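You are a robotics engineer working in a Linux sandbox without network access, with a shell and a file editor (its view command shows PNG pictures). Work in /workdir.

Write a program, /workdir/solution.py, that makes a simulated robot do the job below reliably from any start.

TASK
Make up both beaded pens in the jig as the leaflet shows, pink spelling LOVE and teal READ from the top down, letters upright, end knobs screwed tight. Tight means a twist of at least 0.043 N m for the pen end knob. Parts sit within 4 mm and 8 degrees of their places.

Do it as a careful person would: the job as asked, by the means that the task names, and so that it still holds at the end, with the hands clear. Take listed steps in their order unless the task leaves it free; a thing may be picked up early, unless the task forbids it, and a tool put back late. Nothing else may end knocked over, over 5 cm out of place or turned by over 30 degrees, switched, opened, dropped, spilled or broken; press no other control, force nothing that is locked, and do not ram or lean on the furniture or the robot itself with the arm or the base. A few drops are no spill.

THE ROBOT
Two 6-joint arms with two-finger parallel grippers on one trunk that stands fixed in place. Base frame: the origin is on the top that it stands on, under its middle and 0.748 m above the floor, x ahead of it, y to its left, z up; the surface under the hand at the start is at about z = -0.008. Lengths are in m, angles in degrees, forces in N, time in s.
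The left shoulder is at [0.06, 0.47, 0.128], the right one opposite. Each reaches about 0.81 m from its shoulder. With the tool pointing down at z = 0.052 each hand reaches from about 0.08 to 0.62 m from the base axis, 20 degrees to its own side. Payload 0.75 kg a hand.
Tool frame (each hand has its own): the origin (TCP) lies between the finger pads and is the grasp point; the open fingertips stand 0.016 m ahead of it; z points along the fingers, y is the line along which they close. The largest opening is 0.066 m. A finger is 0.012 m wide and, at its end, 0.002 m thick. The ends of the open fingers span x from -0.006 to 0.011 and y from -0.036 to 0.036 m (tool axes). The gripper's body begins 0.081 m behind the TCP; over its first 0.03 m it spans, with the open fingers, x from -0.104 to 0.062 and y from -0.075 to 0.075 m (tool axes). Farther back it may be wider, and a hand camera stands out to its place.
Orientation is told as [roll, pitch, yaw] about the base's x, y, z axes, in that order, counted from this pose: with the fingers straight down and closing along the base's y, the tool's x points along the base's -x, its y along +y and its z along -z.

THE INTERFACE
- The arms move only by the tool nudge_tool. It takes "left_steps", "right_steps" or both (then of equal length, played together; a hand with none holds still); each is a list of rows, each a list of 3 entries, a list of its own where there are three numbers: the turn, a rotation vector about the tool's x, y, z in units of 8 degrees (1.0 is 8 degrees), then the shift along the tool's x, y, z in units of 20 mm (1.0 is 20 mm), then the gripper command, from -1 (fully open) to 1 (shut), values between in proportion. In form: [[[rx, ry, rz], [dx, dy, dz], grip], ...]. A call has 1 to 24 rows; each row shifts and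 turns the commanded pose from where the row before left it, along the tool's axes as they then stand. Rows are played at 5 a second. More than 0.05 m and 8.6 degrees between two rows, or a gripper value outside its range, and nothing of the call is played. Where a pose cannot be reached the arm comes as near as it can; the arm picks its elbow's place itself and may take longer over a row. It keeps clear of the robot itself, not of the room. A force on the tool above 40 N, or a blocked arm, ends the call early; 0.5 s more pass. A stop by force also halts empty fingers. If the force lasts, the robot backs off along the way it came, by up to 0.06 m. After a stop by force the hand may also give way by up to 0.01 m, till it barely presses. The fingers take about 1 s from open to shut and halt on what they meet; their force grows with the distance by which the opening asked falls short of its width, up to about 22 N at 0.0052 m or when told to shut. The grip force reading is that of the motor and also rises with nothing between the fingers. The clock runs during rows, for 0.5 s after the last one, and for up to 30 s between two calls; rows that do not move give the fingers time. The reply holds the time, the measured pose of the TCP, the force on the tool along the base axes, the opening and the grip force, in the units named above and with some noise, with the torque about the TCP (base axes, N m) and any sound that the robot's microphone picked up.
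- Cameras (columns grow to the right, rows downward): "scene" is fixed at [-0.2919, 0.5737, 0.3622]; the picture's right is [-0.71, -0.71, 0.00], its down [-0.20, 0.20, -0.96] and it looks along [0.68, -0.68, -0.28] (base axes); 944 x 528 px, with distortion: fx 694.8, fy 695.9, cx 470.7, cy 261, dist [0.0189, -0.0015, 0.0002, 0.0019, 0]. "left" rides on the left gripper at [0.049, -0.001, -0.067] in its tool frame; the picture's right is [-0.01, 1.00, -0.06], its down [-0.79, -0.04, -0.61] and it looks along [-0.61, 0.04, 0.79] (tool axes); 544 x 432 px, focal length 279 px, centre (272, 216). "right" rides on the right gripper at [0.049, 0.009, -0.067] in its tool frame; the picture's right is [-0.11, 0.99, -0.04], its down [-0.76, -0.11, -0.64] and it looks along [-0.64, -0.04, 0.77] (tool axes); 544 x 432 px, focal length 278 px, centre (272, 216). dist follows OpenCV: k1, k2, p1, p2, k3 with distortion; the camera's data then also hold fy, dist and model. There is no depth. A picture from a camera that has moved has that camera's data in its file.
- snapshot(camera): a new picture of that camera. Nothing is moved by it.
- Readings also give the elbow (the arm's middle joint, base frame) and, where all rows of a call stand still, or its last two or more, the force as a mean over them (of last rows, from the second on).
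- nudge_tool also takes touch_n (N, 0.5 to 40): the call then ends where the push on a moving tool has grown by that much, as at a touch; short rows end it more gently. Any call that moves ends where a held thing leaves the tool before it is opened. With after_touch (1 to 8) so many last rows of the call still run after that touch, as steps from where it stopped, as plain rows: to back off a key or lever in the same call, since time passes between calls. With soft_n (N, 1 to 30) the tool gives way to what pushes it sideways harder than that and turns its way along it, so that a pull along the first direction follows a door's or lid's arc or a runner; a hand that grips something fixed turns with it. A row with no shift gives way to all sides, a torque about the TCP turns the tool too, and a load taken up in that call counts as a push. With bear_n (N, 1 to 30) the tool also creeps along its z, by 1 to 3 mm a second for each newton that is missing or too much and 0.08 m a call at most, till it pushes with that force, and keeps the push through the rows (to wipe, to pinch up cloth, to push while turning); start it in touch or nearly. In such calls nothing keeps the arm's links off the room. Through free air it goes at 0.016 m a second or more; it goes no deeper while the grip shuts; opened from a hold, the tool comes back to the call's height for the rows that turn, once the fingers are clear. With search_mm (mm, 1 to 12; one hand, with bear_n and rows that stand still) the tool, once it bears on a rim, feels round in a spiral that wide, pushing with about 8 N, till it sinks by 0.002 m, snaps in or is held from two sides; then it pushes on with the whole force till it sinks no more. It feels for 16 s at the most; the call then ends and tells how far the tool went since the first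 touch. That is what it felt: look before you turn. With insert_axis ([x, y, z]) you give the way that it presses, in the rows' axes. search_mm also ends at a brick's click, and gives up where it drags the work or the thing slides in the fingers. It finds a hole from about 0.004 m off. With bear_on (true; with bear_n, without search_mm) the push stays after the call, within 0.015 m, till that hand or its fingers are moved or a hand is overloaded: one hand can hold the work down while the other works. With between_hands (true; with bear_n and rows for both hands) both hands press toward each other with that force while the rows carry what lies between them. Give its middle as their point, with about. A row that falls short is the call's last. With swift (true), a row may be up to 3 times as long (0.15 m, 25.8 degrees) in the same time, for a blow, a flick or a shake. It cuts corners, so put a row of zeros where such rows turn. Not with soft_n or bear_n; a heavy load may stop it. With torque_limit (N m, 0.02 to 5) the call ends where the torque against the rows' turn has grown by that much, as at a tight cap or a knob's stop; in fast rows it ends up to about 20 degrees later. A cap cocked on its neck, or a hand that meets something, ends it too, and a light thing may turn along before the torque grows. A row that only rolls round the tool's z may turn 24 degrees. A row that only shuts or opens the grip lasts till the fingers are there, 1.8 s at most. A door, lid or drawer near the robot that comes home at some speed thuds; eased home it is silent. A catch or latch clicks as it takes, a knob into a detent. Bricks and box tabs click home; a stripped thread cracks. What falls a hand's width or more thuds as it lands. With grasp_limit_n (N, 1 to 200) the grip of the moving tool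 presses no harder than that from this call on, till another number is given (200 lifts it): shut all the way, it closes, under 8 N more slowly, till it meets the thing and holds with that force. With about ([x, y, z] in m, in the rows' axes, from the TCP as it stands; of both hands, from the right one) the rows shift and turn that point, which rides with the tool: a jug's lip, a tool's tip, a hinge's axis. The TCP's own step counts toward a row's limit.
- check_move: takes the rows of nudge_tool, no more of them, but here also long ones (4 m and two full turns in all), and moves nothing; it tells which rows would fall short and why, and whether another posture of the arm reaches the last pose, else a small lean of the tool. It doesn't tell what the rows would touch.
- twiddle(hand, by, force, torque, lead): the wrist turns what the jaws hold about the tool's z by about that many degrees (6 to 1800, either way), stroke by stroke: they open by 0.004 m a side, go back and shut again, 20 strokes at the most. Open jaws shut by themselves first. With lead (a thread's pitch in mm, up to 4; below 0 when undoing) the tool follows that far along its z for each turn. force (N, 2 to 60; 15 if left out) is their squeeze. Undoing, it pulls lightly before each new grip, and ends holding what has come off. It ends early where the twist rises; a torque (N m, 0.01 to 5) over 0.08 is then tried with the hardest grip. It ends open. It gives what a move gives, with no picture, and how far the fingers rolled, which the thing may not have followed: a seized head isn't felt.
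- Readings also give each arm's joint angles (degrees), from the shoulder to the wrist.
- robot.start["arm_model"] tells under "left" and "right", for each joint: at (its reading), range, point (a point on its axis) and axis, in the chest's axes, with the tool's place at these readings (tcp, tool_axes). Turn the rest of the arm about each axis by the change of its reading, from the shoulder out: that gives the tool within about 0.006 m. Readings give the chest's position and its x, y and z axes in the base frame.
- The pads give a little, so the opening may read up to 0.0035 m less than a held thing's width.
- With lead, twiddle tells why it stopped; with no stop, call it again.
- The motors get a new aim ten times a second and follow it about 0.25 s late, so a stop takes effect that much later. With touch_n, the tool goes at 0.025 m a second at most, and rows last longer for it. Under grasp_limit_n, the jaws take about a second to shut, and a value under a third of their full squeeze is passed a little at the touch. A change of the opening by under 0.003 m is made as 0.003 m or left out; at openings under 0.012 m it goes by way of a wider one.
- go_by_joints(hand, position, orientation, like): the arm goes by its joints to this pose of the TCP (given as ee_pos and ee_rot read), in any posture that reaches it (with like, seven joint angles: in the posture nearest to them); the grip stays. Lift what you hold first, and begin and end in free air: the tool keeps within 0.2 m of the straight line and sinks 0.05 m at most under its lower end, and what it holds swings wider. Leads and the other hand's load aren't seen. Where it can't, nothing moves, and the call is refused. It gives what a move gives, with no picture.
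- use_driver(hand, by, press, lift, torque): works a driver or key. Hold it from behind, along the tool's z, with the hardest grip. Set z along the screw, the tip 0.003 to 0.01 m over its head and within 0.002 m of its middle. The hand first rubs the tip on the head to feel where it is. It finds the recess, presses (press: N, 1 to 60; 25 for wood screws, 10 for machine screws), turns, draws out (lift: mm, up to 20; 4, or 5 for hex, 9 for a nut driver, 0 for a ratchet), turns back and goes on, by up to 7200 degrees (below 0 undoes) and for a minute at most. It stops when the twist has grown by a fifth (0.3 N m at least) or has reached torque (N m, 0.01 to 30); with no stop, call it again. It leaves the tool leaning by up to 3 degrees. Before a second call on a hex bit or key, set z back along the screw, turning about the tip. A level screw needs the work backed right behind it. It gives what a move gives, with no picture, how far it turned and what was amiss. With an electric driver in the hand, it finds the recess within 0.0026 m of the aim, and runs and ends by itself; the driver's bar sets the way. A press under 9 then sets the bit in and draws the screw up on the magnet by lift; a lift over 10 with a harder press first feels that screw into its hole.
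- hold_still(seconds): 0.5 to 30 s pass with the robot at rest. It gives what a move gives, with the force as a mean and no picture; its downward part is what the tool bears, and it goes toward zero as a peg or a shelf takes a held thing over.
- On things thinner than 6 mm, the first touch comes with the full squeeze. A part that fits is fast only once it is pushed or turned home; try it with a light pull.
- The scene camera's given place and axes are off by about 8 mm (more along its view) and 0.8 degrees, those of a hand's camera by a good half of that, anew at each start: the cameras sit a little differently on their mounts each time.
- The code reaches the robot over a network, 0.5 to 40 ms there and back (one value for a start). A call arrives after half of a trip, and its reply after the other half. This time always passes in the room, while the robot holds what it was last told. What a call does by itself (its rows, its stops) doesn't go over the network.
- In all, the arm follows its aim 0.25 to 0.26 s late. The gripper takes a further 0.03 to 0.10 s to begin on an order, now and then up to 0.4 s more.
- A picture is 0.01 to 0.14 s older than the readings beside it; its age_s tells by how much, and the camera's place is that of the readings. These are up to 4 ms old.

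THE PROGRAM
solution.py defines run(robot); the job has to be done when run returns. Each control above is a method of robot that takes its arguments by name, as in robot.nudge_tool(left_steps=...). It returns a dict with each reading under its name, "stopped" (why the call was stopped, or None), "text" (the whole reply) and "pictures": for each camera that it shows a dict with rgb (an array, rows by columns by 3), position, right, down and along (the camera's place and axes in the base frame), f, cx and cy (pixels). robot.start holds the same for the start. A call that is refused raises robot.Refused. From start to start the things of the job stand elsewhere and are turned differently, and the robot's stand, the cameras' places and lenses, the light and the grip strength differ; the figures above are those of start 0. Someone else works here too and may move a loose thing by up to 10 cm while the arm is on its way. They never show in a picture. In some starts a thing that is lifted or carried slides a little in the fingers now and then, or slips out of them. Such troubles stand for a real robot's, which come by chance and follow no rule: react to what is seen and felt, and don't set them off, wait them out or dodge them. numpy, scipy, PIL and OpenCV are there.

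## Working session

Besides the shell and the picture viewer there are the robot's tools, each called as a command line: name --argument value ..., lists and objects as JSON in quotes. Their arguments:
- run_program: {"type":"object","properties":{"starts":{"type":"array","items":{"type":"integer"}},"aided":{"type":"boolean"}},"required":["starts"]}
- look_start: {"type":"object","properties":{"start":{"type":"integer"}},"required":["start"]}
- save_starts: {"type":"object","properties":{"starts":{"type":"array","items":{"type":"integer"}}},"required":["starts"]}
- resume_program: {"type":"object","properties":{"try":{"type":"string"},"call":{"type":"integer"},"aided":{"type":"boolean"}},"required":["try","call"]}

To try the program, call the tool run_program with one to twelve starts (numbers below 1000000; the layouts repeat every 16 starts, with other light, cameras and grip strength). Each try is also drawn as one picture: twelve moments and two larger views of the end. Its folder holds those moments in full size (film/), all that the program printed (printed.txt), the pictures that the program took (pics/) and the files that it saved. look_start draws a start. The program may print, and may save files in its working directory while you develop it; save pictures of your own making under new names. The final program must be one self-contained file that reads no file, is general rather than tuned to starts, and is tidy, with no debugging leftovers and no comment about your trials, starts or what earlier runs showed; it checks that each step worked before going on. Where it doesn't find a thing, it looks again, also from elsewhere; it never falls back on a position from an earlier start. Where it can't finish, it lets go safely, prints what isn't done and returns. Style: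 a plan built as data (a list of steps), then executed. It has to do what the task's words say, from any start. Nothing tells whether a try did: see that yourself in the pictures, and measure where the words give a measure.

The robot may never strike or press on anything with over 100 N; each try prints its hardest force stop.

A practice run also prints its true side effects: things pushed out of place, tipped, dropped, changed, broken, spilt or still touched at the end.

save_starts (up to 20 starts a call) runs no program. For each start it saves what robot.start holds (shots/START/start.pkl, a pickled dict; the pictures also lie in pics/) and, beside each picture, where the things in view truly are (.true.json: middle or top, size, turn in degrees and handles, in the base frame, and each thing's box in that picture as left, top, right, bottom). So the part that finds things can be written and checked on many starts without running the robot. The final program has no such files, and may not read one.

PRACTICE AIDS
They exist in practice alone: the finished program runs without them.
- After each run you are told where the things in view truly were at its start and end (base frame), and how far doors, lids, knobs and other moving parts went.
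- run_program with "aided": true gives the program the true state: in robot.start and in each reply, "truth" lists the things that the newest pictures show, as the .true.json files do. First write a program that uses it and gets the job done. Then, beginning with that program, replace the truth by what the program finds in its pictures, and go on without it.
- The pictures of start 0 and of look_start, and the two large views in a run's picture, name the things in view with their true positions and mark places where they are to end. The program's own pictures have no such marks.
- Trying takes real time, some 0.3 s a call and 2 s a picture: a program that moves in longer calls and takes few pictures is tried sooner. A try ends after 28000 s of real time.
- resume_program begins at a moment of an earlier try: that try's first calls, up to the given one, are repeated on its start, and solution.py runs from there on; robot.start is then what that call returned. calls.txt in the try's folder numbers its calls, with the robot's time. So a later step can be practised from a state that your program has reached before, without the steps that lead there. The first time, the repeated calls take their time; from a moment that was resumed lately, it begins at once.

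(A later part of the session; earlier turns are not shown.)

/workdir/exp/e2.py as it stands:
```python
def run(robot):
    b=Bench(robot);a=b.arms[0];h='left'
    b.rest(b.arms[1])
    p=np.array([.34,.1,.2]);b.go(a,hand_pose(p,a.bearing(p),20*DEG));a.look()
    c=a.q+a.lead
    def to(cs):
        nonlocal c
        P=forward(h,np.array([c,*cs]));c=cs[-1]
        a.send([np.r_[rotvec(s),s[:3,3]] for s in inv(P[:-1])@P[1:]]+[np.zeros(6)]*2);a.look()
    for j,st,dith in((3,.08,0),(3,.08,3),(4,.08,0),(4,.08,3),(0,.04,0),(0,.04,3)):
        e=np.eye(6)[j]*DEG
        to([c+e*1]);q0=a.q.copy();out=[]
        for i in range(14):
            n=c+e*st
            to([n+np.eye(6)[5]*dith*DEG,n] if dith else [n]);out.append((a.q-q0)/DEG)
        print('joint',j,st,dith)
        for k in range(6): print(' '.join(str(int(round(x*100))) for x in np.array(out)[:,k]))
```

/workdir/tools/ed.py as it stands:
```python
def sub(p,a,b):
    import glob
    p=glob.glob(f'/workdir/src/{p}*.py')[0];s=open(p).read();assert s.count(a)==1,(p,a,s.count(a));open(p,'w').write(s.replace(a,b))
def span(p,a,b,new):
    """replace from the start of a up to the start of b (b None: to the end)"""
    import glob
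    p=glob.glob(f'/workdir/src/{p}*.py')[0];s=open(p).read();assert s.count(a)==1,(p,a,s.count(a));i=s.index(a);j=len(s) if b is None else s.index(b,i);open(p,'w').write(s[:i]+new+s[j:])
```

run_program --starts '[170,171,172,173,174,175,176,177]'

```text
start 170: the program ran to its end; ended at 2124 s after 1572 calls; force stops 0; side effects: none; picture: runs/048_start170/film.png
truly, at the start (base frame, m): pink pen barrel middle [0.15, -0.043, 0.01], turned 103.0 degrees; white letter bead middle [0.193, -0.187, 0.0], turned -179.0 degrees; purple letter bead middle [0.273, -0.125, 0.0], turned 30.0 degrees; orange letter bead middle [0.201, -0.257, 0.0], turned -88.0 degrees; red letter bead middle [0.329, -0.299, 0.0], turned 61.0 degrees; teal pen barrel middle [0.195, -0.028, 0.01], turned 103.0 degrees; green letter bead middle [0.493, -0.329, 0.0], turned -106.0 degrees; yellow letter bead middle [0.36, -0.41, 0.0], turned -11.0 degrees; white letter bead middle [0.286, -0.214, 0.0], turned -168.0 degrees; blue letter bead middle [0.432, -0.079, 0.0], turned 75.0 degrees; pen end knob middle [0.496, -0.146, 0.001], turned -110.0 degrees; pen end knob middle [0.365, 0.142, 0.001], turned 26.0 degrees; heart type block middle [0.337, 0.44, 0.004], turned -80.0 degrees; letter r type block middle [0.392, 0.395, 0.005], turned -133.0 degrees; leaflet middle [0.555, 0.557, 0.116], turned -83.0 degrees; letter e type block middle [0.387, 0.338, 0.004], turned -98.0 degrees
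truly, at the end (base frame, m): pink pen barrel middle [0.363, -0.159, 0.08], turned -29.0 degrees; white letter bead middle [0.363, -0.159, 0.096], turned 2.0 degrees; purple letter bead middle [0.363, -0.159, 0.111], turned 93.0 degrees; orange letter bead middle [0.364, -0.159, 0.125], turned 93.0 degrees; teal pen barrel middle [0.371, -0.238, 0.08], turned 98.0 degrees; green letter bead middle [0.371, -0.238, 0.096], turned 6.0 degrees; yellow letter bead middle [0.372, -0.238, 0.111], turned -174.0 degrees; white letter bead middle [0.372, -0.238, 0.125], turned 95.0 degrees; blue letter bead middle [0.371, -0.238, 0.139], turned 93.0 degrees; pen end knob middle [0.371, -0.238, 0.155], turned -29.0 degrees; pen end knob middle [0.363, -0.159, 0.155], turned 41.0 degrees; type chase middle [0.235, 0.571, 0.002], turned -69.0 degrees; letter i type block middle [0.243, 0.382, 0.004], turned -130.0 degrees; letter x type block middle [0.186, 0.384, 0.004], turned -48.0 degrees; heart type block middle [0.337, 0.44, 0.004], turned -80.0 degrees; letter s type block middle [0.264, 0.325, 0.004], turned -54.0 degrees

start 171: the program ran to its end; ended at 2676 s after 1898 calls; force stops 0; side effects: none; picture: runs/048_start171/film.png
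truly, at the start (base frame, m): pink pen barrel middle [0.357, 0.234, 0.011], turned -168.0 degrees; white letter bead middle [0.413, 0.028, 0.0], turned -67.0 degrees; purple letter bead middle [0.399, -0.075, 0.0], turned 27.0 degrees; orange letter bead middle [0.386, -0.004, 0.0], turned -20.0 degrees; red letter bead middle [0.337, -0.252, 0.0], turned 61.0 degrees; teal pen barrel middle [0.406, 0.251, 0.011], turned 152.0 degrees; green letter bead middle [0.25, 0.084, 0.0], turned -129.0 degrees; yellow letter bead middle [0.394, 0.099, 0.0], turned 117.0 degrees; white letter bead middle [0.311, 0.098, 0.0], turned 59.0 degrees; blue letter bead middle [0.351, -0.319, 0.0], turned 56.0 degrees; pen end knob middle [0.442, 0.01, 0.001], turned -62.0 degrees; pen rest middle [0.379, 0.258, 0.001], turned -69.0 degrees; leaflet middle [0.59, 0.016, 0.128], turned -90.0 degrees; flower type block middle [0.278, 0.433, 0.005], turned -119.0 degrees; letter b type block middle [0.34, 0.477, 0.006], turned -76.0 degrees; letter e type block middle [0.409, 0.534, 0.005], turned -154.0 degrees
truly, at the end (base frame, m): pink pen barrel middle [0.342, 0.051, 0.078], turned 92.0 degrees; white letter bead middle [0.342, 0.052, 0.095], turned -90.0 degrees; purple letter bead middle [0.342, 0.052, 0.108], turned 179.0 degrees; orange letter bead middle [0.342, 0.053, 0.122], turned -89.0 degrees; red letter bead middle [0.342, 0.053, 0.136], turned 180.0 degrees; teal pen barrel middle [0.346, -0.027, 0.078], turned -28.0 degrees; green letter bead middle [0.346, -0.027, 0.095], turned -88.0 degrees; yellow letter bead middle [0.346, -0.027, 0.108], turned 91.0 degrees; white letter bead middle [0.346, -0.027, 0.122], turned 91.0 degrees; blue letter bead middle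 [0.346, -0.027, 0.136], turned -180.0 degrees; pen end knob middle [0.346, -0.027, 0.152], turned -134.0 degrees; pen end knob middle [0.342, 0.053, 0.152], turned 153.0 degrees; letter i type block middle [0.203, 0.475, 0.006], turned -132.0 degrees; letter l type block middle [0.193, 0.54, 0.004], turned -134.0 degrees; letter s type block middle [0.273, 0.527, 0.004], turned -116.0 degrees; flower type block middle [0.278, 0.433, 0.005], turned -119.0 degrees
seat the pink barrel (pink pen): it does not go into its socket
start the gold knob (teal pen): the left hand bears on something

start 172: the program ran to its end; ended at 2463 s after 1877 calls; force stops 0; side effects: none; picture: runs/048_start172/film.png
truly, at the start (base frame, m): pink pen barrel middle [0.227, 0.277, 0.017], turned 49.0 degrees; white letter bead middle [0.203, 0.047, 0.007], turned 150.0 degrees; purple letter bead middle [0.118, -0.073, 0.007], turned -110.0 degrees; orange letter bead middle [0.429, -0.182, 0.007], turned 172.0 degrees; red letter bead middle [0.412, -0.03, 0.007], turned -86.0 degrees; teal pen barrel middle [0.273, 0.282, 0.017], turned 112.0 degrees; green letter bead middle [0.482, -0.053, 0.007], turned 102.0 degrees; yellow letter bead middle [0.227, -0.159, 0.007], turned -133.0 degrees; white letter bead middle [0.343, 0.158, 0.007], turned 97.0 degrees; blue letter bead middle [0.252, 0.101, 0.007], turned -148.0 degrees; pen end knob middle [0.2, 0.142, 0.007], turned 168.0 degrees; pen end knob middle [0.358, 0.263, 0.007], turned 29.0 degrees; pen rest middle [0.251, 0.297, 0.007], turned -84.0 degrees; leaflet middle [0.615, 0.035, 0.126], turned -83.0 degrees; flower type block middle [0.304, 0.439, 0.011], turned -52.0 degrees; letter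 i type block middle [0.191, 0.478, 0.01], turned -75.0 degrees
truly, at the end (base frame, m): pink pen barrel middle [0.355, 0.077, 0.086], turned 34.0 degrees; white letter bead middle [0.355, 0.077, 0.103], turned -177.0 degrees; purple letter bead middle [0.355, 0.077, 0.118], turned 93.0 degrees; orange letter bead middle [0.355, 0.077, 0.132], turned -87.0 degrees; red letter bead middle [0.354, 0.077, 0.146], turned 3.0 degrees; teal pen barrel middle [0.362, -0.002, 0.086], turned -25.0 degrees; green letter bead middle [0.361, -0.002, 0.103], turned -178.0 degrees; yellow letter bead middle [0.361, -0.002, 0.118], turned -179.0 degrees; white letter bead middle [0.362, -0.002, 0.132], turned -177.0 degrees; blue letter bead middle [0.362, -0.002, 0.146], turned -87.0 degrees; pen end knob middle [0.355, 0.077, 0.162], turned -174.0 degrees; pen end knob middle [0.361, -0.002, 0.162], turned 108.0 degrees; letter i type block middle [0.191, 0.478, 0.01], turned -75.0 degrees; letter s type block middle [0.253, 0.564, 0.012], turned -29.0 degrees; letter l type block middle [0.198, 0.563, 0.011], turned -125.0 degrees; flower type block middle [0.304, 0.439, 0.011], turned -52.0 degrees
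thread the purple V bead (pink pen): the purple V bead has turned too far in the fingers
thread the yellow A bead (teal pen): stopped in row 9 (right hand): the held thing left the tool; the commanded pose is now the measured one

start 173: the program ran to its end; ended at 2499 s after 1902 calls; force stops 0; side effects: none; picture: runs/048_start173/film.png
truly, at the start (base frame, m): pink pen barrel middle [0.201, 0.146, 0.012], turned 97.0 degrees; white letter bead middle [0.363, -0.142, 0.002], turned 60.0 degrees; purple letter bead middle [0.47, -0.171, 0.002], turned -62.0 degrees; orange letter bead middle [0.298, -0.247, 0.002], turned 147.0 degrees; red letter bead middle [0.418, -0.162, 0.002], turned -22.0 degrees; teal pen barrel middle [0.25, 0.153, 0.012], turned 97.0 degrees; green letter bead middle [0.432, -0.049, 0.002], turned -65.0 degrees; yellow letter bead middle [0.382, -0.207, 0.002], turned -74.0 degrees; white letter bead middle [0.178, 0.04, 0.002], turned 77.0 degrees; blue letter bead middle [0.112, -0.208, 0.002], turned 42.0 degrees; pen end knob middle [0.345, 0.15, 0.003], turned -44.0 degrees; pen end knob middle [0.369, 0.327, 0.003], turned -5.0 degrees; pen rest middle [0.22, 0.177, 0.002], turned -85.0 degrees; leaflet middle [0.614, -0.06, 0.127], turned -91.0 degrees; flower type block middle [0.279, 0.405, 0.006], turned -113.0 degrees
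truly, at the end (base frame, m): pink pen barrel middle [0.352, 0.021, 0.086], turned -96.0 degrees; white letter bead middle [0.35, -0.063, 0.134], turned 86.0 degrees; purple letter bead middle [0.352, 0.021, 0.119], turned -4.0 degrees; orange letter bead middle [0.353, 0.02, 0.134], turned 86.0 degrees; red letter bead middle [0.352, 0.02, 0.149], turned -4.0 degrees; teal pen barrel middle [0.35, -0.064, 0.086], turned -34.0 degrees; green letter bead middle [0.351, -0.064, 0.104], turned 177.0 degrees; yellow letter bead middle [0.35, -0.063, 0.119], turned -93.0 degrees; white letter bead middle [0.352, 0.021, 0.104], turned 175.0 degrees; blue letter bead middle [0.35, -0.063, 0.149], turned -4.0 degrees; pen end knob middle [0.352, 0.02, 0.166], turned -20.0 degrees; pen end knob middle [0.35, -0.063, 0.166], turned 82.0 degrees; letter l type block middle [0.243, 0.517, 0.007], turned -117.0 degrees; letter i type block middle [0.229, 0.435, 0.005], turned -89.0 degrees; letter s type block middle [0.312, 0.512, 0.007], turned -84.0 degrees; letter x type block middle [0.244, 0.581, 0.006], turned -104.0 degrees

start 174: the program ran to its end; ended at 2342 s after 1741 calls; force stops 0; side effects: none; picture: runs/048_start174/film.png
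truly, at the start (base frame, m): pink pen barrel middle [0.297, 0.114, 0.01], turned -89.0 degrees; white letter bead middle [0.406, 0.003, -0.001], turned -30.0 degrees; purple letter bead middle [0.444, -0.337, -0.001], turned -44.0 degrees; orange letter bead middle [0.356, -0.014, -0.001], turned 26.0 degrees; red letter bead middle [0.333, -0.443, -0.001], turned -135.0 degrees; teal pen barrel middle [0.34, 0.101, 0.01], turned -87.0 degrees; green letter bead middle [0.213, -0.025, -0.001], turned 38.0 degrees; yellow letter bead middle [0.33, -0.331, -0.001], turned 127.0 degrees; white letter bead middle [0.306, -0.166, -0.001], turned 88.0 degrees; blue letter bead middle [0.411, -0.044, -0.001], turned -74.0 degrees; pen end knob middle [0.45, -0.037, -0.001], turned 44.0 degrees; pen end knob middle [0.422, 0.252, -0.001], turned 148.0 degrees; pen rest middle [0.323, 0.119, 0.0], turned -105.0 degrees; flower type block middle [0.254, 0.305, 0.003], turned -60.0 degrees; leaflet middle [0.608, -0.122, 0.134], turned -84.0 degrees; letter b type block middle [0.316, 0.351, 0.003], turned -68.0 degrees
truly, at the end (base frame, m): pink pen barrel middle [0.351, -0.064, 0.076], turned -28.0 degrees; white letter bead middle [0.351, -0.064, 0.093], turned -86.0 degrees; purple letter bead middle [0.351, -0.064, 0.107], turned 4.0 degrees; orange letter bead middle [0.352, -0.064, 0.121], turned 4.0 degrees; red letter bead middle [0.352, -0.064, 0.134], turned -87.0 degrees; teal pen barrel middle [0.358, -0.141, 0.076], turned -25.0 degrees; green letter bead middle [0.358, -0.141, 0.093], turned 92.0 degrees; yellow letter bead middle [0.358, -0.14, 0.107], turned -86.0 degrees; white letter bead middle [0.358, -0.14, 0.121], turned -177.0 degrees; blue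 letter bead middle [0.358, -0.14, 0.134], turned -177.0 degrees; pen end knob middle [0.359, -0.14, 0.15], turned -1.0 degrees; pen end knob middle [0.352, -0.064, 0.15], turned -49.0 degrees; letter i type block middle [0.255, 0.483, 0.004], turned -114.0 degrees; letter x type block middle [0.188, 0.486, 0.003], turned -35.0 degrees; letter s type block middle [0.251, 0.411, 0.003], turned -35.0 degrees; letter l type block middle [0.186, 0.408, 0.004], turned -70.0 degrees

start 175: the program ran to its end; ended at 2204 s after 1650 calls; force stops 0; side effects: none; picture: runs/048_start175/film.png
truly, at the start (base frame, m): pink pen barrel middle [0.221, 0.12, 0.018], turned -78.0 degrees; white letter bead middle [0.274, -0.041, 0.007], turned -161.0 degrees; purple letter bead middle [0.241, -0.181, 0.007], turned 100.0 degrees; orange letter bead middle [0.434, -0.305, 0.007], turned 73.0 degrees; red letter bead middle [0.364, -0.329, 0.007], turned 2.0 degrees; teal pen barrel middle [0.268, 0.12, 0.018], turned -78.0 degrees; green letter bead middle [0.156, -0.146, 0.007], turned -106.0 degrees; yellow letter bead middle [0.127, 0.073, 0.007], turned 168.0 degrees; white letter bead middle [0.467, -0.124, 0.007], turned 93.0 degrees; blue letter bead middle [0.321, -0.12, 0.007], turned 82.0 degrees; pen end knob middle [0.473, 0.204, 0.008], turned -73.0 degrees; pen end knob middle [0.404, 0.347, 0.008], turned -60.0 degrees; pen rest middle [0.245, 0.138, 0.007], turned -91.0 degrees; leaflet middle [0.606, -0.008, 0.131], turned -91.0 degrees
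truly, at the end (base frame, m): pink pen barrel middle [0.352, 0.027, 0.096], turned -87.0 degrees; white letter bead middle [0.352, 0.027, 0.115], turned 178.0 degrees; purple letter bead middle [0.352, 0.027, 0.131], turned 88.0 degrees; orange letter bead middle [0.352, 0.027, 0.147], turned 178.0 degrees; red letter bead middle [0.352, 0.027, 0.163], turned -180.0 degrees; teal pen barrel middle [0.353, -0.062, 0.096], turned -29.0 degrees; green letter bead middle [0.353, -0.061, 0.115], turned -1.0 degrees; yellow letter bead middle [0.353, -0.061, 0.131], turned 89.0 degrees; white letter bead middle [0.353, -0.061, 0.147], turned 179.0 degrees; blue letter bead middle [0.353, -0.062, 0.163], turned 89.0 degrees; pen end knob middle [0.353, -0.062, 0.181], turned 108.0 degrees; pen end knob middle [0.352, 0.027, 0.181], turned -176.0 degrees; letter l type block middle [0.225, 0.514, 0.011], turned -98.0 degrees; letter i type block middle [0.228, 0.447, 0.011], turned -86.0 degrees; letter s type block middle [0.298, 0.501, 0.01], turned -123.0 degrees; letter i type block middle [0.283, 0.567, 0.011], turned -39.0 degrees

start 176: the program ran to its end; ended at 2474 s after 1839 calls; force stops 0; side effects: none; picture: runs/048_start176/film.png
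truly, at the start (base frame, m): pink pen barrel middle [0.219, 0.216, 0.009], turned 60.0 degrees; white letter bead middle [0.416, -0.089, -0.001], turned 51.0 degrees; purple letter bead middle [0.395, 0.001, -0.001], turned -97.0 degrees; orange letter bead middle [0.423, -0.21, -0.001], turned -150.0 degrees; red letter bead middle [0.253, 0.038, -0.001], turned 59.0 degrees; teal pen barrel middle [0.264, 0.192, 0.009], turned 60.0 degrees; green letter bead middle [0.319, -0.296, -0.001], turned -31.0 degrees; yellow letter bead middle [0.438, -0.115, -0.001], turned -24.0 degrees; white letter bead middle [0.353, -0.2, -0.001], turned 82.0 degrees; blue letter bead middle [0.264, -0.013, -0.001], turned 2.0 degrees; pen end knob middle [0.407, 0.035, 0.0], turned -68.0 degrees; pen end knob middle [0.398, 0.183, 0.0], turned -37.0 degrees; pen rest middle [0.251, 0.221, -0.001], turned -119.0 degrees; leaflet middle [0.589, 0.005, 0.122], turned -93.0 degrees; flower type block middle [0.286, 0.389, 0.003], turned -103.0 degrees
truly, at the end (base frame, m): pink pen barrel middle [0.35, 0.0, 0.08], turned -89.0 degrees; white letter bead middle [0.352, -0.081, 0.126], turned 178.0 degrees; purple letter bead middle [0.35, 0.0, 0.112], turned 179.0 degrees; orange letter bead middle [0.35, 0.0, 0.126], turned 0.0 degrees; red letter bead middle [0.35, -0.001, 0.141], turned 90.0 degrees; teal pen barrel middle [0.352, -0.08, 0.08], turned -31.0 degrees; green letter bead middle [0.351, -0.08, 0.097], turned 89.0 degrees; yellow letter bead middle [0.352, -0.08, 0.112], turned -91.0 degrees; white letter bead middle [0.35, 0.0, 0.097], turned 89.0 degrees; blue letter bead middle [0.352, -0.08, 0.141], turned 88.0 degrees; pen end knob middle [0.352, -0.08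, 0.157], turned -160.0 degrees; pen end knob middle [0.35, 0.0, 0.157], turned -156.0 degrees; letter l type block middle [0.213, 0.482, 0.003], turned -83.0 degrees; letter x type block middle [0.21, 0.539, 0.003], turned -41.0 degrees; letter i type block middle [0.282, 0.561, 0.004], turned -100.0 degrees; letter i type block middle [0.213, 0.427, 0.004], turned -51.0 degrees
square the beads (pink pen): they are not all square yet

start 177: the program ran to its end; ended at 1933 s after 1460 calls; force stops 0; side effects: none; picture: runs/048_start177/film.png
truly, at the start (base frame, m): pink pen barrel middle [0.288, -0.1, 0.015], turned -68.0 degrees; white letter bead middle [0.243, -0.509, 0.005], turned 44.0 degrees; purple letter bead middle [0.298, -0.205, 0.005], turned 1.0 degrees; orange letter bead middle [0.276, -0.361, 0.005], turned -5.0 degrees; red letter bead middle [0.281, -0.405, 0.005], turned -97.0 degrees; teal pen barrel middle [0.336, -0.082, 0.015], turned -68.0 degrees; green letter bead middle [0.372, -0.232, 0.005], turned 122.0 degrees; yellow letter bead middle [0.234, -0.446, 0.005], turned 175.0 degrees; white letter bead middle [0.459, -0.326, 0.005], turned -61.0 degrees; blue letter bead middle [0.208, -0.325, 0.005], turned -102.0 degrees; pen end knob middle [0.44, -0.464, 0.006], turned -42.0 degrees; pen end knob middle [0.428, -0.193, 0.006], turned 107.0 degrees; leaflet middle [0.563, 0.397, 0.126], turned -86.0 degrees; side stick middle [0.31, 0.586, 0.007], turned 4.0 degrees; type chase middle [0.251, 0.41, 0.006], turned -142.0 degrees; spacing bar middle [0.264, 0.584, 0.005], turned -85.0 degrees
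truly, at the end (base frame, m): pink pen barrel middle [0.341, -0.305, 0.092], turned -31.0 degrees; white letter bead middle [0.341, -0.305, 0.11], turned -178.0 degrees; purple letter bead middle [0.341, -0.305, 0.126], turned 1.0 degrees; orange letter bead middle [0.341, -0.305, 0.141], turned 2.0 degrees; red letter bead middle [0.34, -0.305, 0.157], turned -178.0 degrees; teal pen barrel middle [0.346, -0.392, 0.092], turned 93.0 degrees; green letter bead middle [0.346, -0.392, 0.11], turned -178.0 degrees; yellow letter bead middle [0.346, -0.392, 0.126], turned -89.0 degrees; white letter bead middle [0.346, -0.392, 0.141], turned -89.0 degrees; blue letter bead middle [0.346, -0.392, 0.157], turned 92.0 degrees; pen end knob middle [0.341, -0.305, 0.174], turned -157.0 degrees; pen end knob middle [0.346, -0.392, 0.174], turned -64.0 degrees; spacing bar middle [0.218, 0.581, 0.005], turned -88.0 degrees; spacing bar middle [0.264, 0.584, 0.005], turned -85.0 degrees; spacing bar middle [0.172, 0.578, 0.005], turned -84.0 degrees; type chase middle [0.251, 0.41, 0.006], turned -142.0 degrees
```

```bash
cd /workdir && cat tools/e2.py && python tools/e2.py 048 v/a.png; for s in 170 171 172 173 174 175 176 177; do echo "== $s"; cat runs/048_start$s/printed.txt; done
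```

```text
# usage: e2.py run out -> for each start the finished pink and teal pen, from the last views aimed at each
import sys,glob,os,cv2,json,numpy as np
num=lambda f:int(os.path.basename(f).split('_')[0]);cols=[]
def crop(f): return cv2.imread(f)[::-1,::-1][265:425,235:315]
def share(im,h):
    hsv=cv2.cvtColor(np.float32(im[40:,20:60])/255,cv2.COLOR_BGR2HSV)
    return ((abs((hsv[...,0]-h+180)%360-180)<22)&(hsv[...,1]>.3)).sum()
for d in sorted(glob.glob(f'/workdir/runs/{sys.argv[1]}_start*')):
    F=sorted(glob.glob(d+'/pics/*.png'),key=num)
    pink=next((f for f in F[:-40:-1] if share(crop(f),355)>150 and share(crop(f),219)<60),F[-4])
    im=np.vstack([cv2.resize(crop(f),None,fx=2.6,fy=2.6,interpolation=cv2.INTER_CUBIC) for f in (pink,F[-1])])
    im=np.uint8(255*(im/255)**.75);cv2.putText(im,d[-3:],(3,16),0,.55,(255,0,0),2);cols.append(im)
cv2.imwrite(sys.argv[2],np.hstack(cols))
== 170
== 171
seat the pink barrel (pink pen): it does not go into its socket
start the gold knob (teal pen): the left hand bears on something
== 172
thread the purple V bead (pink pen): the purple V bead has turned too far in the fingers
thread the yellow A bead (teal pen): stopped in row 9 (right hand): the held thing left the tool; the commanded pose is now the measured one
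== 173
== 174
== 175
== 176
square the beads (pink pen): they are not all square yet
== 177
```

View /workdir/v/a.png

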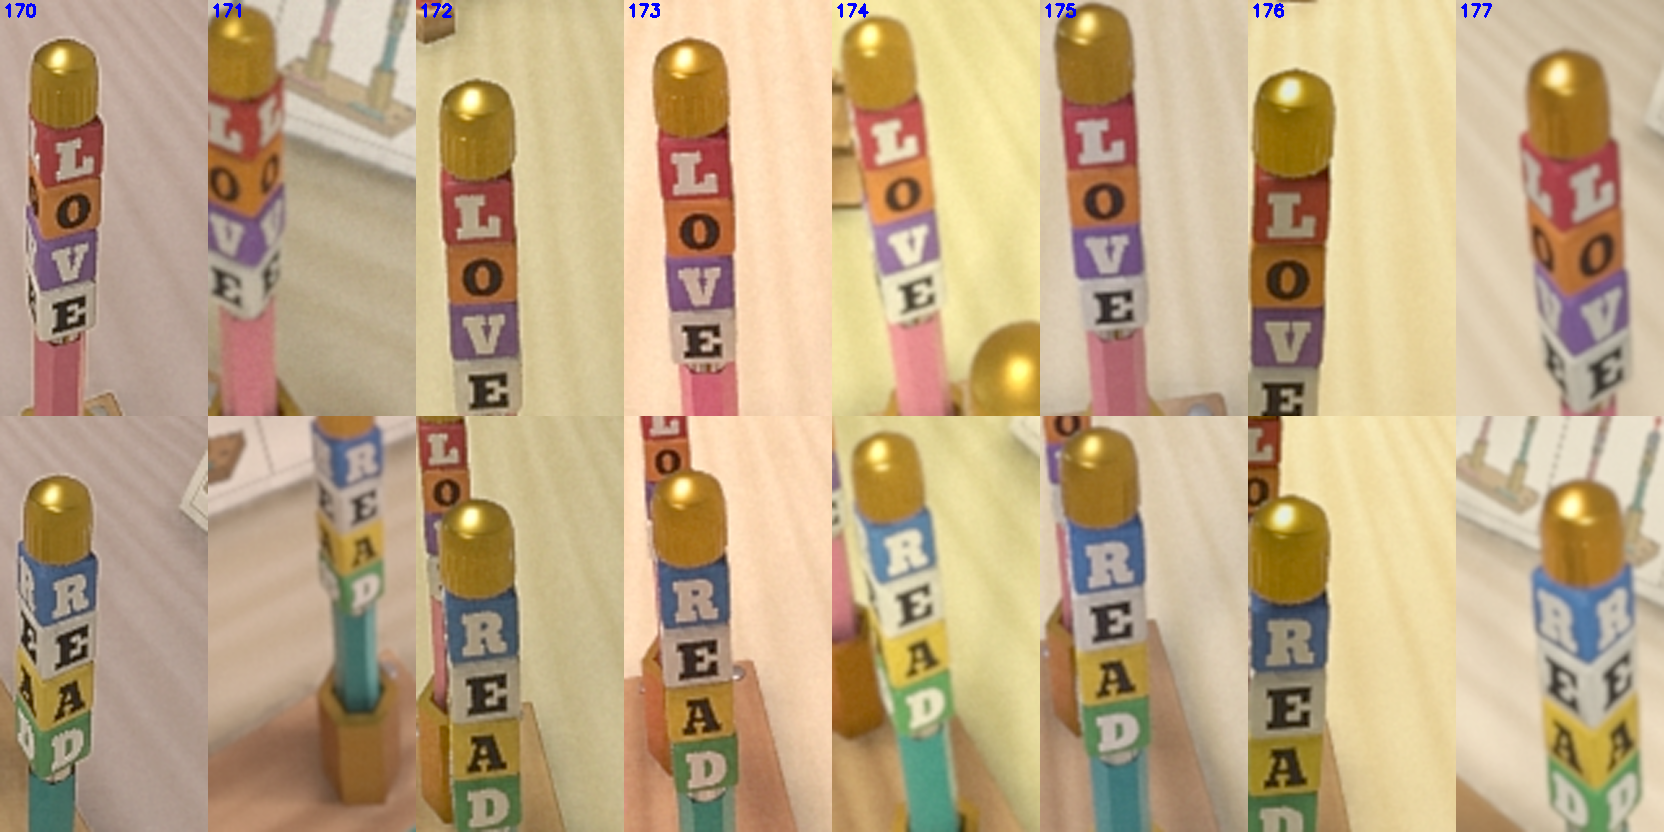

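run_program --starts '[178,179,180,181,182,183,184,185]'

```text
start 178: the program ran to its end; ended at 2403 s after 1800 calls; force stops 0; side effects: none; picture: runs/049_start178/film.png
truly, at the start (base frame, m): pink pen barrel middle [0.239, 0.155, 0.016], turned -71.0 degrees; white letter bead middle [0.233, -0.02, 0.005], turned -25.0 degrees; purple letter bead middle [0.355, 0.077, 0.005], turned -45.0 degrees; orange letter bead middle [0.309, -0.203, 0.005], turned -48.0 degrees; red letter bead middle [0.225, 0.035, 0.005], turned 146.0 degrees; teal pen barrel middle [0.288, 0.167, 0.016], turned -71.0 degrees; green letter bead middle [0.178, -0.296, 0.005], turned -179.0 degrees; yellow letter bead middle [0.47, -0.057, 0.005], turned 92.0 degrees; white letter bead middle [0.221, -0.255, 0.005], turned 143.0 degrees; blue letter bead middle [0.448, -0.306, 0.005], turned 155.0 degrees; pen end knob middle [0.453, 0.069, 0.006], turned -109.0 degrees; pen end knob middle [0.461, 0.177, 0.006], turned -59.0 degrees; heart type block middle [0.391, 0.464, 0.008], turned -47.0 degrees; letter i type block middle [0.337, 0.519, 0.009], turned -85.0 degrees; letter s type block middle [0.324, 0.444, 0.009], turned -77.0 degrees; letter e type block middle [0.468, 0.424, 0.008], turned -50.0 degrees
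truly, at the end (base frame, m): pink pen barrel middle [0.361, -0.039, 0.092], turned -93.0 degrees; white letter bead middle [0.356, -0.125, 0.141], turned -5.0 degrees; purple letter bead middle [0.361, -0.04, 0.125], turned -5.0 degrees; orange letter bead middle [0.361, -0.04, 0.141], turned -5.0 degrees; red letter bead middle [0.362, -0.04, 0.156], turned 175.0 degrees; teal pen barrel middle [0.356, -0.126, 0.092], turned -35.0 degrees; green letter bead middle [0.356, -0.126, 0.11], turned 86.0 degrees; yellow letter bead middle [0.357, -0.125, 0.125], turned 176.0 degrees; white letter bead middle [0.361, -0.039, 0.11], turned 175.0 degrees; blue letter bead middle [0.357, -0.126, 0.156], turned -95.0 degrees; pen end knob middle [0.361, -0.04, 0.174], turned -159.0 degrees; pen end knob middle [0.357, -0.126, 0.174], turned -176.0 degrees; letter x type block middle [0.279, 0.524, 0.008], turned -110.0 degrees; letter l type block middle [0.273, 0.455, 0.008], turned -37.0 degrees; letter i type block middle [0.337, 0.519, 0.009], turned -85.0 degrees; letter s type block middle [0.324, 0.444, 0.009], turned -77.0 degrees
thread the orange O bead (pink pen): stopped in row 9 (right hand): the held thing left the tool; the commanded pose is now the measured one

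start 179: the program ran to its end; ended at 2327 s after 1763 calls; force stops 0; side effects: none; picture: runs/049_start179/film.png
truly, at the start (base frame, m): pink pen barrel middle [0.251, 0.244, 0.012], turned 82.0 degrees; white letter bead middle [0.322, -0.133, 0.001], turned -158.0 degrees; purple letter bead middle [0.361, 0.133, 0.001], turned -132.0 degrees; orange letter bead middle [0.422, -0.179, 0.001], turned 169.0 degrees; red letter bead middle [0.446, -0.059, 0.001], turned 126.0 degrees; teal pen barrel middle [0.296, 0.222, 0.012], turned 67.0 degrees; green letter bead middle [0.37, -0.159, 0.001], turned 126.0 degrees; yellow letter bead middle [0.522, -0.216, 0.001], turned 26.0 degrees; white letter bead middle [0.4, -0.079, 0.001], turned 18.0 degrees; blue letter bead middle [0.305, 0.123, 0.001], turned -104.0 degrees; pen end knob middle [0.407, 0.107, 0.002], turned -91.0 degrees; pen end knob middle [0.068, 0.193, 0.002], turned -32.0 degrees; pen rest middle [0.284, 0.253, 0.001], turned -110.0 degrees; leaflet middle [0.594, 0.099, 0.126], turned -84.0 degrees; flower type block middle [0.256, 0.438, 0.005], turned -100.0 degrees; letter b type block middle [0.312, 0.47, 0.005], turned -101.0 degrees
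truly, at the end (base frame, m): pink pen barrel middle [0.339, 0.05, 0.085], turned -24.0 degrees; white letter bead middle [0.338, 0.051, 0.103], turned 94.0 degrees; purple letter bead middle [0.339, 0.051, 0.118], turned -176.0 degrees; orange letter bead middle [0.338, 0.05, 0.133], turned -87.0 degrees; red letter bead middle [0.338, 0.051, 0.148], turned 95.0 degrees; teal pen barrel middle [0.347, -0.034, 0.085], turned -24.0 degrees; green letter bead middle [0.347, -0.034, 0.103], turned -87.0 degrees; yellow letter bead middle [0.347, -0.034, 0.118], turned 94.0 degrees; white letter bead middle [0.347, -0.034, 0.133], turned 5.0 degrees; blue letter bead middle [0.347, -0.034, 0.148], turned -87.0 degrees; pen end knob middle [0.347, -0.034, 0.164], turned 44.0 degrees; pen end knob middle [0.339, 0.051, 0.164], turned 134.0 degrees; letter s type block middle [0.245, 0.52, 0.006], turned -41.0 degrees; letter l type block middle [0.177, 0.511, 0.006], turned -95.0 degrees; letter i type block middle [0.224, 0.576, 0.006], turned -37.0 degrees; letter i type block middle [0.187, 0.446, 0.006], turned -94.0 degrees

start 180: the program ran to its end; ended at 2209 s after 1687 calls; force stops 0; side effects: none; picture: runs/049_start180/film.png
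truly, at the start (base frame, m): pink pen barrel middle [0.281, 0.126, 0.01], turned 83.0 degrees; white letter bead middle [0.433, -0.151, 0.001], turned -36.0 degrees; purple letter bead middle [0.462, -0.226, 0.001], turned -148.0 degrees; orange letter bead middle [0.424, -0.198, 0.001], turned -47.0 degrees; red letter bead middle [0.457, -0.09, 0.001], turned -52.0 degrees; teal pen barrel middle [0.325, 0.117, 0.011], turned -98.0 degrees; green letter bead middle [0.408, -0.288, 0.001], turned 65.0 degrees; yellow letter bead middle [0.278, -0.012, 0.001], turned 68.0 degrees; white letter bead middle [0.471, -0.128, 0.001], turned -130.0 degrees; blue letter bead middle [0.302, -0.092, 0.001], turned -114.0 degrees; pen end knob middle [0.42, -0.116, 0.002], turned -136.0 degrees; pen end knob middle [0.527, 0.114, 0.002], turned 34.0 degrees; pen rest middle [0.305, 0.126, 0.001], turned -97.0 degrees; leaflet middle [0.61, -0.166, 0.121], turned -97.0 degrees; flower type block middle [0.362, 0.283, 0.005], turned -48.0 degrees; letter b type block middle [0.428, 0.325, 0.005], turned -50.0 degrees
truly, at the end (base frame, m): pink pen barrel middle [0.36, -0.09, 0.081], turned -96.0 degrees; white letter bead middle [0.36, -0.09, 0.098], turned 172.0 degrees; purple letter bead middle [0.36, -0.09, 0.113], turned 174.0 degrees; orange letter bead middle [0.36, -0.09, 0.127], turned -7.0 degrees; red letter bead middle [0.36, -0.09, 0.142], turned -8.0 degrees; teal pen barrel middle [0.352, -0.169, 0.081], turned -36.0 degrees; green letter bead middle [0.351, -0.169, 0.098], turned 86.0 degrees; yellow letter bead middle [0.351, -0.169, 0.113], turned 83.0 degrees; white letter bead middle [0.351, -0.169, 0.127], turned -98.0 degrees; blue letter bead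 middle [0.351, -0.169, 0.142], turned -5.0 degrees; pen end knob middle [0.36, -0.09, 0.157], turned -81.0 degrees; pen end knob middle [0.352, -0.17, 0.157], turned -32.0 degrees; letter x type block middle [0.312, 0.474, 0.005], turned -128.0 degrees; letter l type block middle [0.285, 0.416, 0.006], turned -133.0 degrees; letter i type block middle [0.371, 0.457, 0.006], turned -62.0 degrees; letter s type block middle [0.357, 0.403, 0.005], turned -51.0 degrees

start 181: the program ran to its end; ended at 2240 s after 1625 calls; force stops 0; side effects: none; picture: runs/049_start181/film.png
truly, at the start (base frame, m): pink pen barrel middle [0.361, 0.118, 0.017], turned 86.0 degrees; white letter bead middle [0.113, -0.248, 0.005], turned -61.0 degrees; purple letter bead middle [0.367, -0.246, 0.005], turned 57.0 degrees; orange letter bead middle [0.423, -0.177, 0.005], turned 6.0 degrees; red letter bead middle [0.345, -0.346, 0.005], turned -6.0 degrees; teal pen barrel middle [0.412, 0.119, 0.017], turned 86.0 degrees; green letter bead middle [0.172, -0.158, 0.005], turned 35.0 degrees; yellow letter bead middle [0.276, -0.418, 0.005], turned -106.0 degrees; white letter bead middle [0.291, -0.11, 0.005], turned 36.0 degrees; blue letter bead middle [0.219, -0.025, 0.005], turned 100.0 degrees; pen end knob middle [0.258, -0.166, 0.006], turned -108.0 degrees; pen end knob middle [0.213, 0.088, 0.006], turned -140.0 degrees; pen rest middle [0.388, 0.143, 0.006], turned -89.0 degrees; flower type block middle [0.306, 0.327, 0.009], turned -53.0 degrees; letter b type block middle [0.373, 0.334, 0.009], turned -68.0 degrees; leaflet middle [0.581, -0.235, 0.137], turned -100.0 degrees
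truly, at the end (base frame, m): pink pen barrel middle [0.358, -0.074, 0.091], turned -29.0 degrees; white letter bead middle [0.358, -0.074, 0.109], turned 92.0 degrees; purple letter bead middle [0.359, -0.074, 0.124], turned 1.0 degrees; orange letter bead middle [0.359, -0.074, 0.139], turned -89.0 degrees; red letter bead middle [0.359, -0.074, 0.154], turned 2.0 degrees; teal pen barrel middle [0.36, -0.159, 0.091], turned -34.0 degrees; green letter bead middle [0.36, -0.159, 0.109], turned -1.0 degrees; yellow letter bead middle [0.36, -0.158, 0.124], turned 88.0 degrees; white letter bead middle [0.36, -0.159, 0.139], turned 179.0 degrees; blue letter bead middle [0.36, -0.159, 0.154], turned 177.0 degrees; pen end knob middle [0.358, -0.074, 0.171], turned -158.0 degrees; pen end knob middle [0.36, -0.159, 0.171], turned 135.0 degrees; leaflet middle [0.614, 0.617, 0.137], turned -89.0 degrees
thread the purple V bead (pink pen): stopped in row 19 (right hand): the held thing left the tool; the commanded pose is now the measured one
centre the gold knob (pink pen): the pen still leans

start 182: the program ran to its end; ended at 2302 s after 1699 calls; force stops 0; side effects: none; picture: runs/049_start182/film.png
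truly, at the start (base frame, m): pink pen barrel middle [0.141, 0.126, 0.018], turned -52.0 degrees; white letter bead middle [0.227, -0.018, 0.007], turned 79.0 degrees; purple letter bead middle [0.254, 0.024, 0.007], turned 49.0 degrees; orange letter bead middle [0.422, 0.073, 0.007], turned -79.0 degrees; red letter bead middle [0.282, -0.234, 0.007], turned -93.0 degrees; teal pen barrel middle [0.183, 0.15, 0.018], turned -52.0 degrees; green letter bead middle [0.313, -0.153, 0.007], turned -66.0 degrees; yellow letter bead middle [0.365, -0.236, 0.007], turned 163.0 degrees; white letter bead middle [0.409, -0.217, 0.007], turned 40.0 degrees; blue letter bead middle [0.184, 0.027, 0.007], turned 49.0 degrees; pen end knob middle [0.27, 0.14, 0.008], turned -104.0 degrees; pen end knob middle [0.493, 0.25, 0.008], turned 157.0 degrees; leaflet middle [0.592, -0.055, 0.135], turned -87.0 degrees; pen rest middle [0.153, 0.153, 0.007], turned -60.0 degrees; flower type block middle [0.281, 0.448, 0.011], turned -126.0 degrees; letter b type block middle [0.34, 0.466, 0.011], turned -81.0 degrees
truly, at the end (base frame, m): pink pen barrel middle [0.342, 0.059, 0.096], turned 29.0 degrees; white letter bead middle [0.343, 0.059, 0.115], turned 90.0 degrees; purple letter bead middle [0.343, 0.059, 0.131], turned -1.0 degrees; orange letter bead middle [0.343, 0.059, 0.147], turned -179.0 degrees; red letter bead middle [0.343, 0.059, 0.163], turned -179.0 degrees; teal pen barrel middle [0.344, -0.03, 0.096], turned -25.0 degrees; green letter bead middle [0.344, -0.03, 0.115], turned -92.0 degrees; yellow letter bead middle [0.344, -0.03, 0.131], turned 87.0 degrees; white letter bead middle [0.345, -0.03, 0.147], turned 179.0 degrees; blue letter bead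 middle [0.344, -0.03, 0.163], turned -2.0 degrees; pen end knob middle [0.343, 0.059, 0.18], turned -163.0 degrees; pen end knob middle [0.344, -0.03, 0.18], turned 79.0 degrees; letter l type block middle [0.209, 0.527, 0.011], turned -75.0 degrees; letter i type block middle [0.218, 0.475, 0.01], turned -55.0 degrees; letter s type block middle [0.271, 0.538, 0.01], turned -49.0 degrees; flower type block middle [0.281, 0.448, 0.011], turned -126.0 degrees

start 183: the program ran to its end; ended at 2417 s after 1797 calls; force stops 0; side effects: none; picture: runs/049_start183/film.png
truly, at the start (base frame, m): pink pen barrel middle [0.326, 0.183, 0.01], turned 46.0 degrees; white letter bead middle [0.26, 0.07, -0.001], turned 19.0 degrees; purple letter bead middle [0.288, -0.309, -0.001], turned -47.0 degrees; orange letter bead middle [0.251, -0.066, -0.001], turned -14.0 degrees; red letter bead middle [0.356, -0.125, -0.001], turned -40.0 degrees; teal pen barrel middle [0.373, 0.197, 0.01], turned 10.0 degrees; green letter bead middle [0.473, 0.044, -0.001], turned 36.0 degrees; yellow letter bead middle [0.268, -0.176, -0.001], turned -89.0 degrees; white letter bead middle [0.45, -0.133, -0.001], turned -21.0 degrees; blue letter bead middle [0.445, -0.198, -0.001], turned -77.0 degrees; pen end knob middle [0.21, -0.037, 0.0], turned -137.0 degrees; pen end knob middle [0.208, 0.286, 0.0], turned -37.0 degrees; pen rest middle [0.344, 0.205, -0.001], turned -76.0 degrees; leaflet middle [0.612, 0.088, 0.132], turned -82.0 degrees; flower type block middle [0.245, 0.415, 0.003], turned -77.0 degrees; letter i type block middle [0.184, 0.46, 0.002], turned -41.0 degrees
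truly, at the end (base frame, m): pink pen barrel middle [0.346, 0.061, 0.081], turned -88.0 degrees; white letter bead middle [0.353, -0.02, 0.128], turned 90.0 degrees; purple letter bead middle [0.345, 0.061, 0.113], turned -176.0 degrees; orange letter bead middle [0.346, 0.061, 0.128], turned 3.0 degrees; red letter bead middle [0.345, 0.061, 0.142], turned -86.0 degrees; teal pen barrel middle [0.353, -0.02, 0.081], turned -29.0 degrees; green letter bead middle [0.353, -0.02, 0.098], turned 91.0 degrees; yellow letter bead middle [0.353, -0.02, 0.113], turned 0.0 degrees; white letter bead middle [0.345, 0.061, 0.098], turned 94.0 degrees; blue letter bead middle [0.353, -0.02, 0.142], turned 3.0 degrees; pen end knob middle [0.346, 0.061, 0.158], turned -173.0 degrees; pen end knob middle [0.353, -0.02, 0.158], turned -14.0 degrees; letter e type block middle [0.385, 0.541, 0.003], turned -73.0 degrees; letter r type block middle [0.359, 0.619, 0.003], turned -138.0 degrees; pen rest middle [0.344, 0.205, -0.001], turned -76.0 degrees
seat the pink barrel (pink pen): it does not go into its socket

start 184: the program ran to its end; ended at 2622 s after 1957 calls; force stops 0; side effects: none; picture: runs/049_start184/film.png
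truly, at the start (base frame, m): pink pen barrel middle [0.167, 0.235, 0.01], turned 87.0 degrees; white letter bead middle [0.243, -0.017, 0.0], turned 114.0 degrees; purple letter bead middle [0.335, -0.242, 0.0], turned -143.0 degrees; orange letter bead middle [0.351, -0.329, 0.0], turned 90.0 degrees; red letter bead middle [0.53, -0.158, 0.0], turned 93.0 degrees; teal pen barrel middle [0.214, 0.246, 0.01], turned 84.0 degrees; green letter bead middle [0.204, 0.035, 0.0], turned -140.0 degrees; yellow letter bead middle [0.449, 0.096, 0.0], turned 48.0 degrees; white letter bead middle [0.434, -0.064, 0.0], turned 167.0 degrees; blue letter bead middle [0.454, -0.169, 0.0], turned -165.0 degrees; pen end knob middle [0.447, 0.032, 0.001], turned -163.0 degrees; pen end knob middle [0.386, 0.326, 0.001], turned -83.0 degrees; leaflet middle [0.584, 0.175, 0.115], turned -84.0 degrees; pen rest middle [0.187, 0.262, 0.0], turned -77.0 degrees
truly, at the end (base frame, m): pink pen barrel middle [0.345, 0.089, 0.089], turned 32.0 degrees; white letter bead middle [0.345, 0.089, 0.107], turned 94.0 degrees; purple letter bead middle [0.345, 0.089, 0.123], turned -84.0 degrees; orange letter bead middle [0.345, 0.09, 0.139], turned -175.0 degrees; red letter bead middle [0.345, 0.089, 0.155], turned -176.0 degrees; teal pen barrel middle [0.354, 0.002, 0.089], turned -24.0 degrees; green letter bead middle [0.354, 0.001, 0.107], turned -174.0 degrees; yellow letter bead middle [0.354, 0.001, 0.123], turned 6.0 degrees; white letter bead middle [0.354, 0.001, 0.139], turned -83.0 degrees; blue letter bead middle [0.354, 0.002, 0.155], turned -174.0 degrees; pen end knob middle [0.345, 0.089, 0.172], turned -51.0 degrees; pen end knob middle [0.354, 0.002, 0.172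], turned 96.0 degrees; letter s type block middle [0.225, 0.558, 0.004], turned -75.0 degrees; letter i type block middle [0.177, 0.501, 0.003], turned -127.0 degrees; flower type block middle [0.268, 0.457, 0.004], turned -135.0 degrees; letter l type block middle [0.166, 0.554, 0.003], turned -63.0 degrees

start 185: the program ran to its end; ended at 2449 s after 1747 calls; force stops 0; side effects: none; picture: runs/049_start185/film.png
truly, at the start (base frame, m): pink pen barrel middle [0.138, 0.139, 0.012], turned 96.0 degrees; white letter bead middle [0.369, -0.241, 0.002], turned 147.0 degrees; purple letter bead middle [0.316, 0.112, 0.002], turned -164.0 degrees; orange letter bead middle [0.487, -0.283, 0.002], turned -51.0 degrees; red letter bead middle [0.412, 0.111, 0.002], turned -78.0 degrees; teal pen barrel middle [0.184, 0.152, 0.012], turned 96.0 degrees; green letter bead middle [0.373, -0.363, 0.002], turned -6.0 degrees; yellow letter bead middle [0.166, -0.288, 0.002], turned 125.0 degrees; white letter bead middle [0.254, -0.03, 0.002], turned 176.0 degrees; blue letter bead middle [0.426, -0.239, 0.002], turned -45.0 degrees; pen end knob middle [0.326, 0.211, 0.003], turned -77.0 degrees; pen end knob middle [0.374, 0.074, 0.003], turned 24.0 degrees; pen rest middle [0.156, 0.163, 0.001], turned -75.0 degrees; leaflet middle [0.619, 0.036, 0.136], turned -92.0 degrees; flower type block middle [0.348, 0.36, 0.006], turned -114.0 degrees
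truly, at the end (base frame, m): pink pen barrel middle [0.351, 0.001, 0.091], turned -96.0 degrees; white letter bead middle [0.345, -0.087, 0.141], turned -5.0 degrees; purple letter bead middle [0.351, 0.0, 0.125], turned 82.0 degrees; orange letter bead middle [0.351, 0.0, 0.141], turned -5.0 degrees; red letter bead middle [0.351, 0.0, 0.157], turned -95.0 degrees; teal pen barrel middle [0.346, -0.087, 0.091], turned -33.0 degrees; green letter bead middle [0.346, -0.087, 0.11], turned -5.0 degrees; yellow letter bead middle [0.346, -0.087, 0.125], turned -95.0 degrees; white letter bead middle [0.351, 0.001, 0.11], turned 176.0 degrees; blue letter bead middle [0.345, -0.087, 0.157], turned 85.0 degrees; pen end knob middle [0.346, -0.087, 0.175], turned -110.0 degrees; pen end knob middle [0.351, 0.0, 0.175], turned 81.0 degrees; letter l type block middle [0.263, 0.481, 0.006], turned -66.0 degrees; letter x type block middle [0.261, 0.559, 0.006], turned -136.0 degrees; letter i type block middle [0.246, 0.43, 0.006], turned -110.0 degrees; letter s type block middle [0.32, 0.495, 0.006], turned -104.0 degrees
thread the white E bead (pink pen): stopped in row 13 (right hand): the held thing left the tool; the commanded pose is now the measured one
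thread the white E bead (pink pen): stopped in row 6 (left hand): the held thing left the tool; the commanded pose is now the measured one
```

```bash
cd /workdir && python tools/e2.py 049 v/a.png; md5sum solution.py; for s in 178 179 180 181 182 183 184 185; do echo "== $s"; cat runs/049_start$s/printed.txt; done; ls runs/049_start178
```

```text
377d47861de48b956528fb2cac7c445d  solution.py
== 178
thread the orange O bead (pink pen): stopped in row 9 (right hand): the held thing left the tool; the commanded pose is now the measured one
== 179
== 180
== 181
thread the purple V bead (pink pen): stopped in row 19 (right hand): the held thing left the tool; the commanded pose is now the measured one
centre the gold knob (pink pen): the pen still leans
== 182
== 183
seat the pink barrel (pink pen): it does not go into its socket
== 184
== 185
thread the white E bead (pink pen): stopped in row 13 (right hand): the held thing left the tool; the commanded pose is now the measured one
thread the white E bead (pink pen): stopped in row 6 (left hand): the held thing left the tool; the commanded pose is now the measured one
calls.txt
film
film.png
pics
printed.txt
solution.py
```

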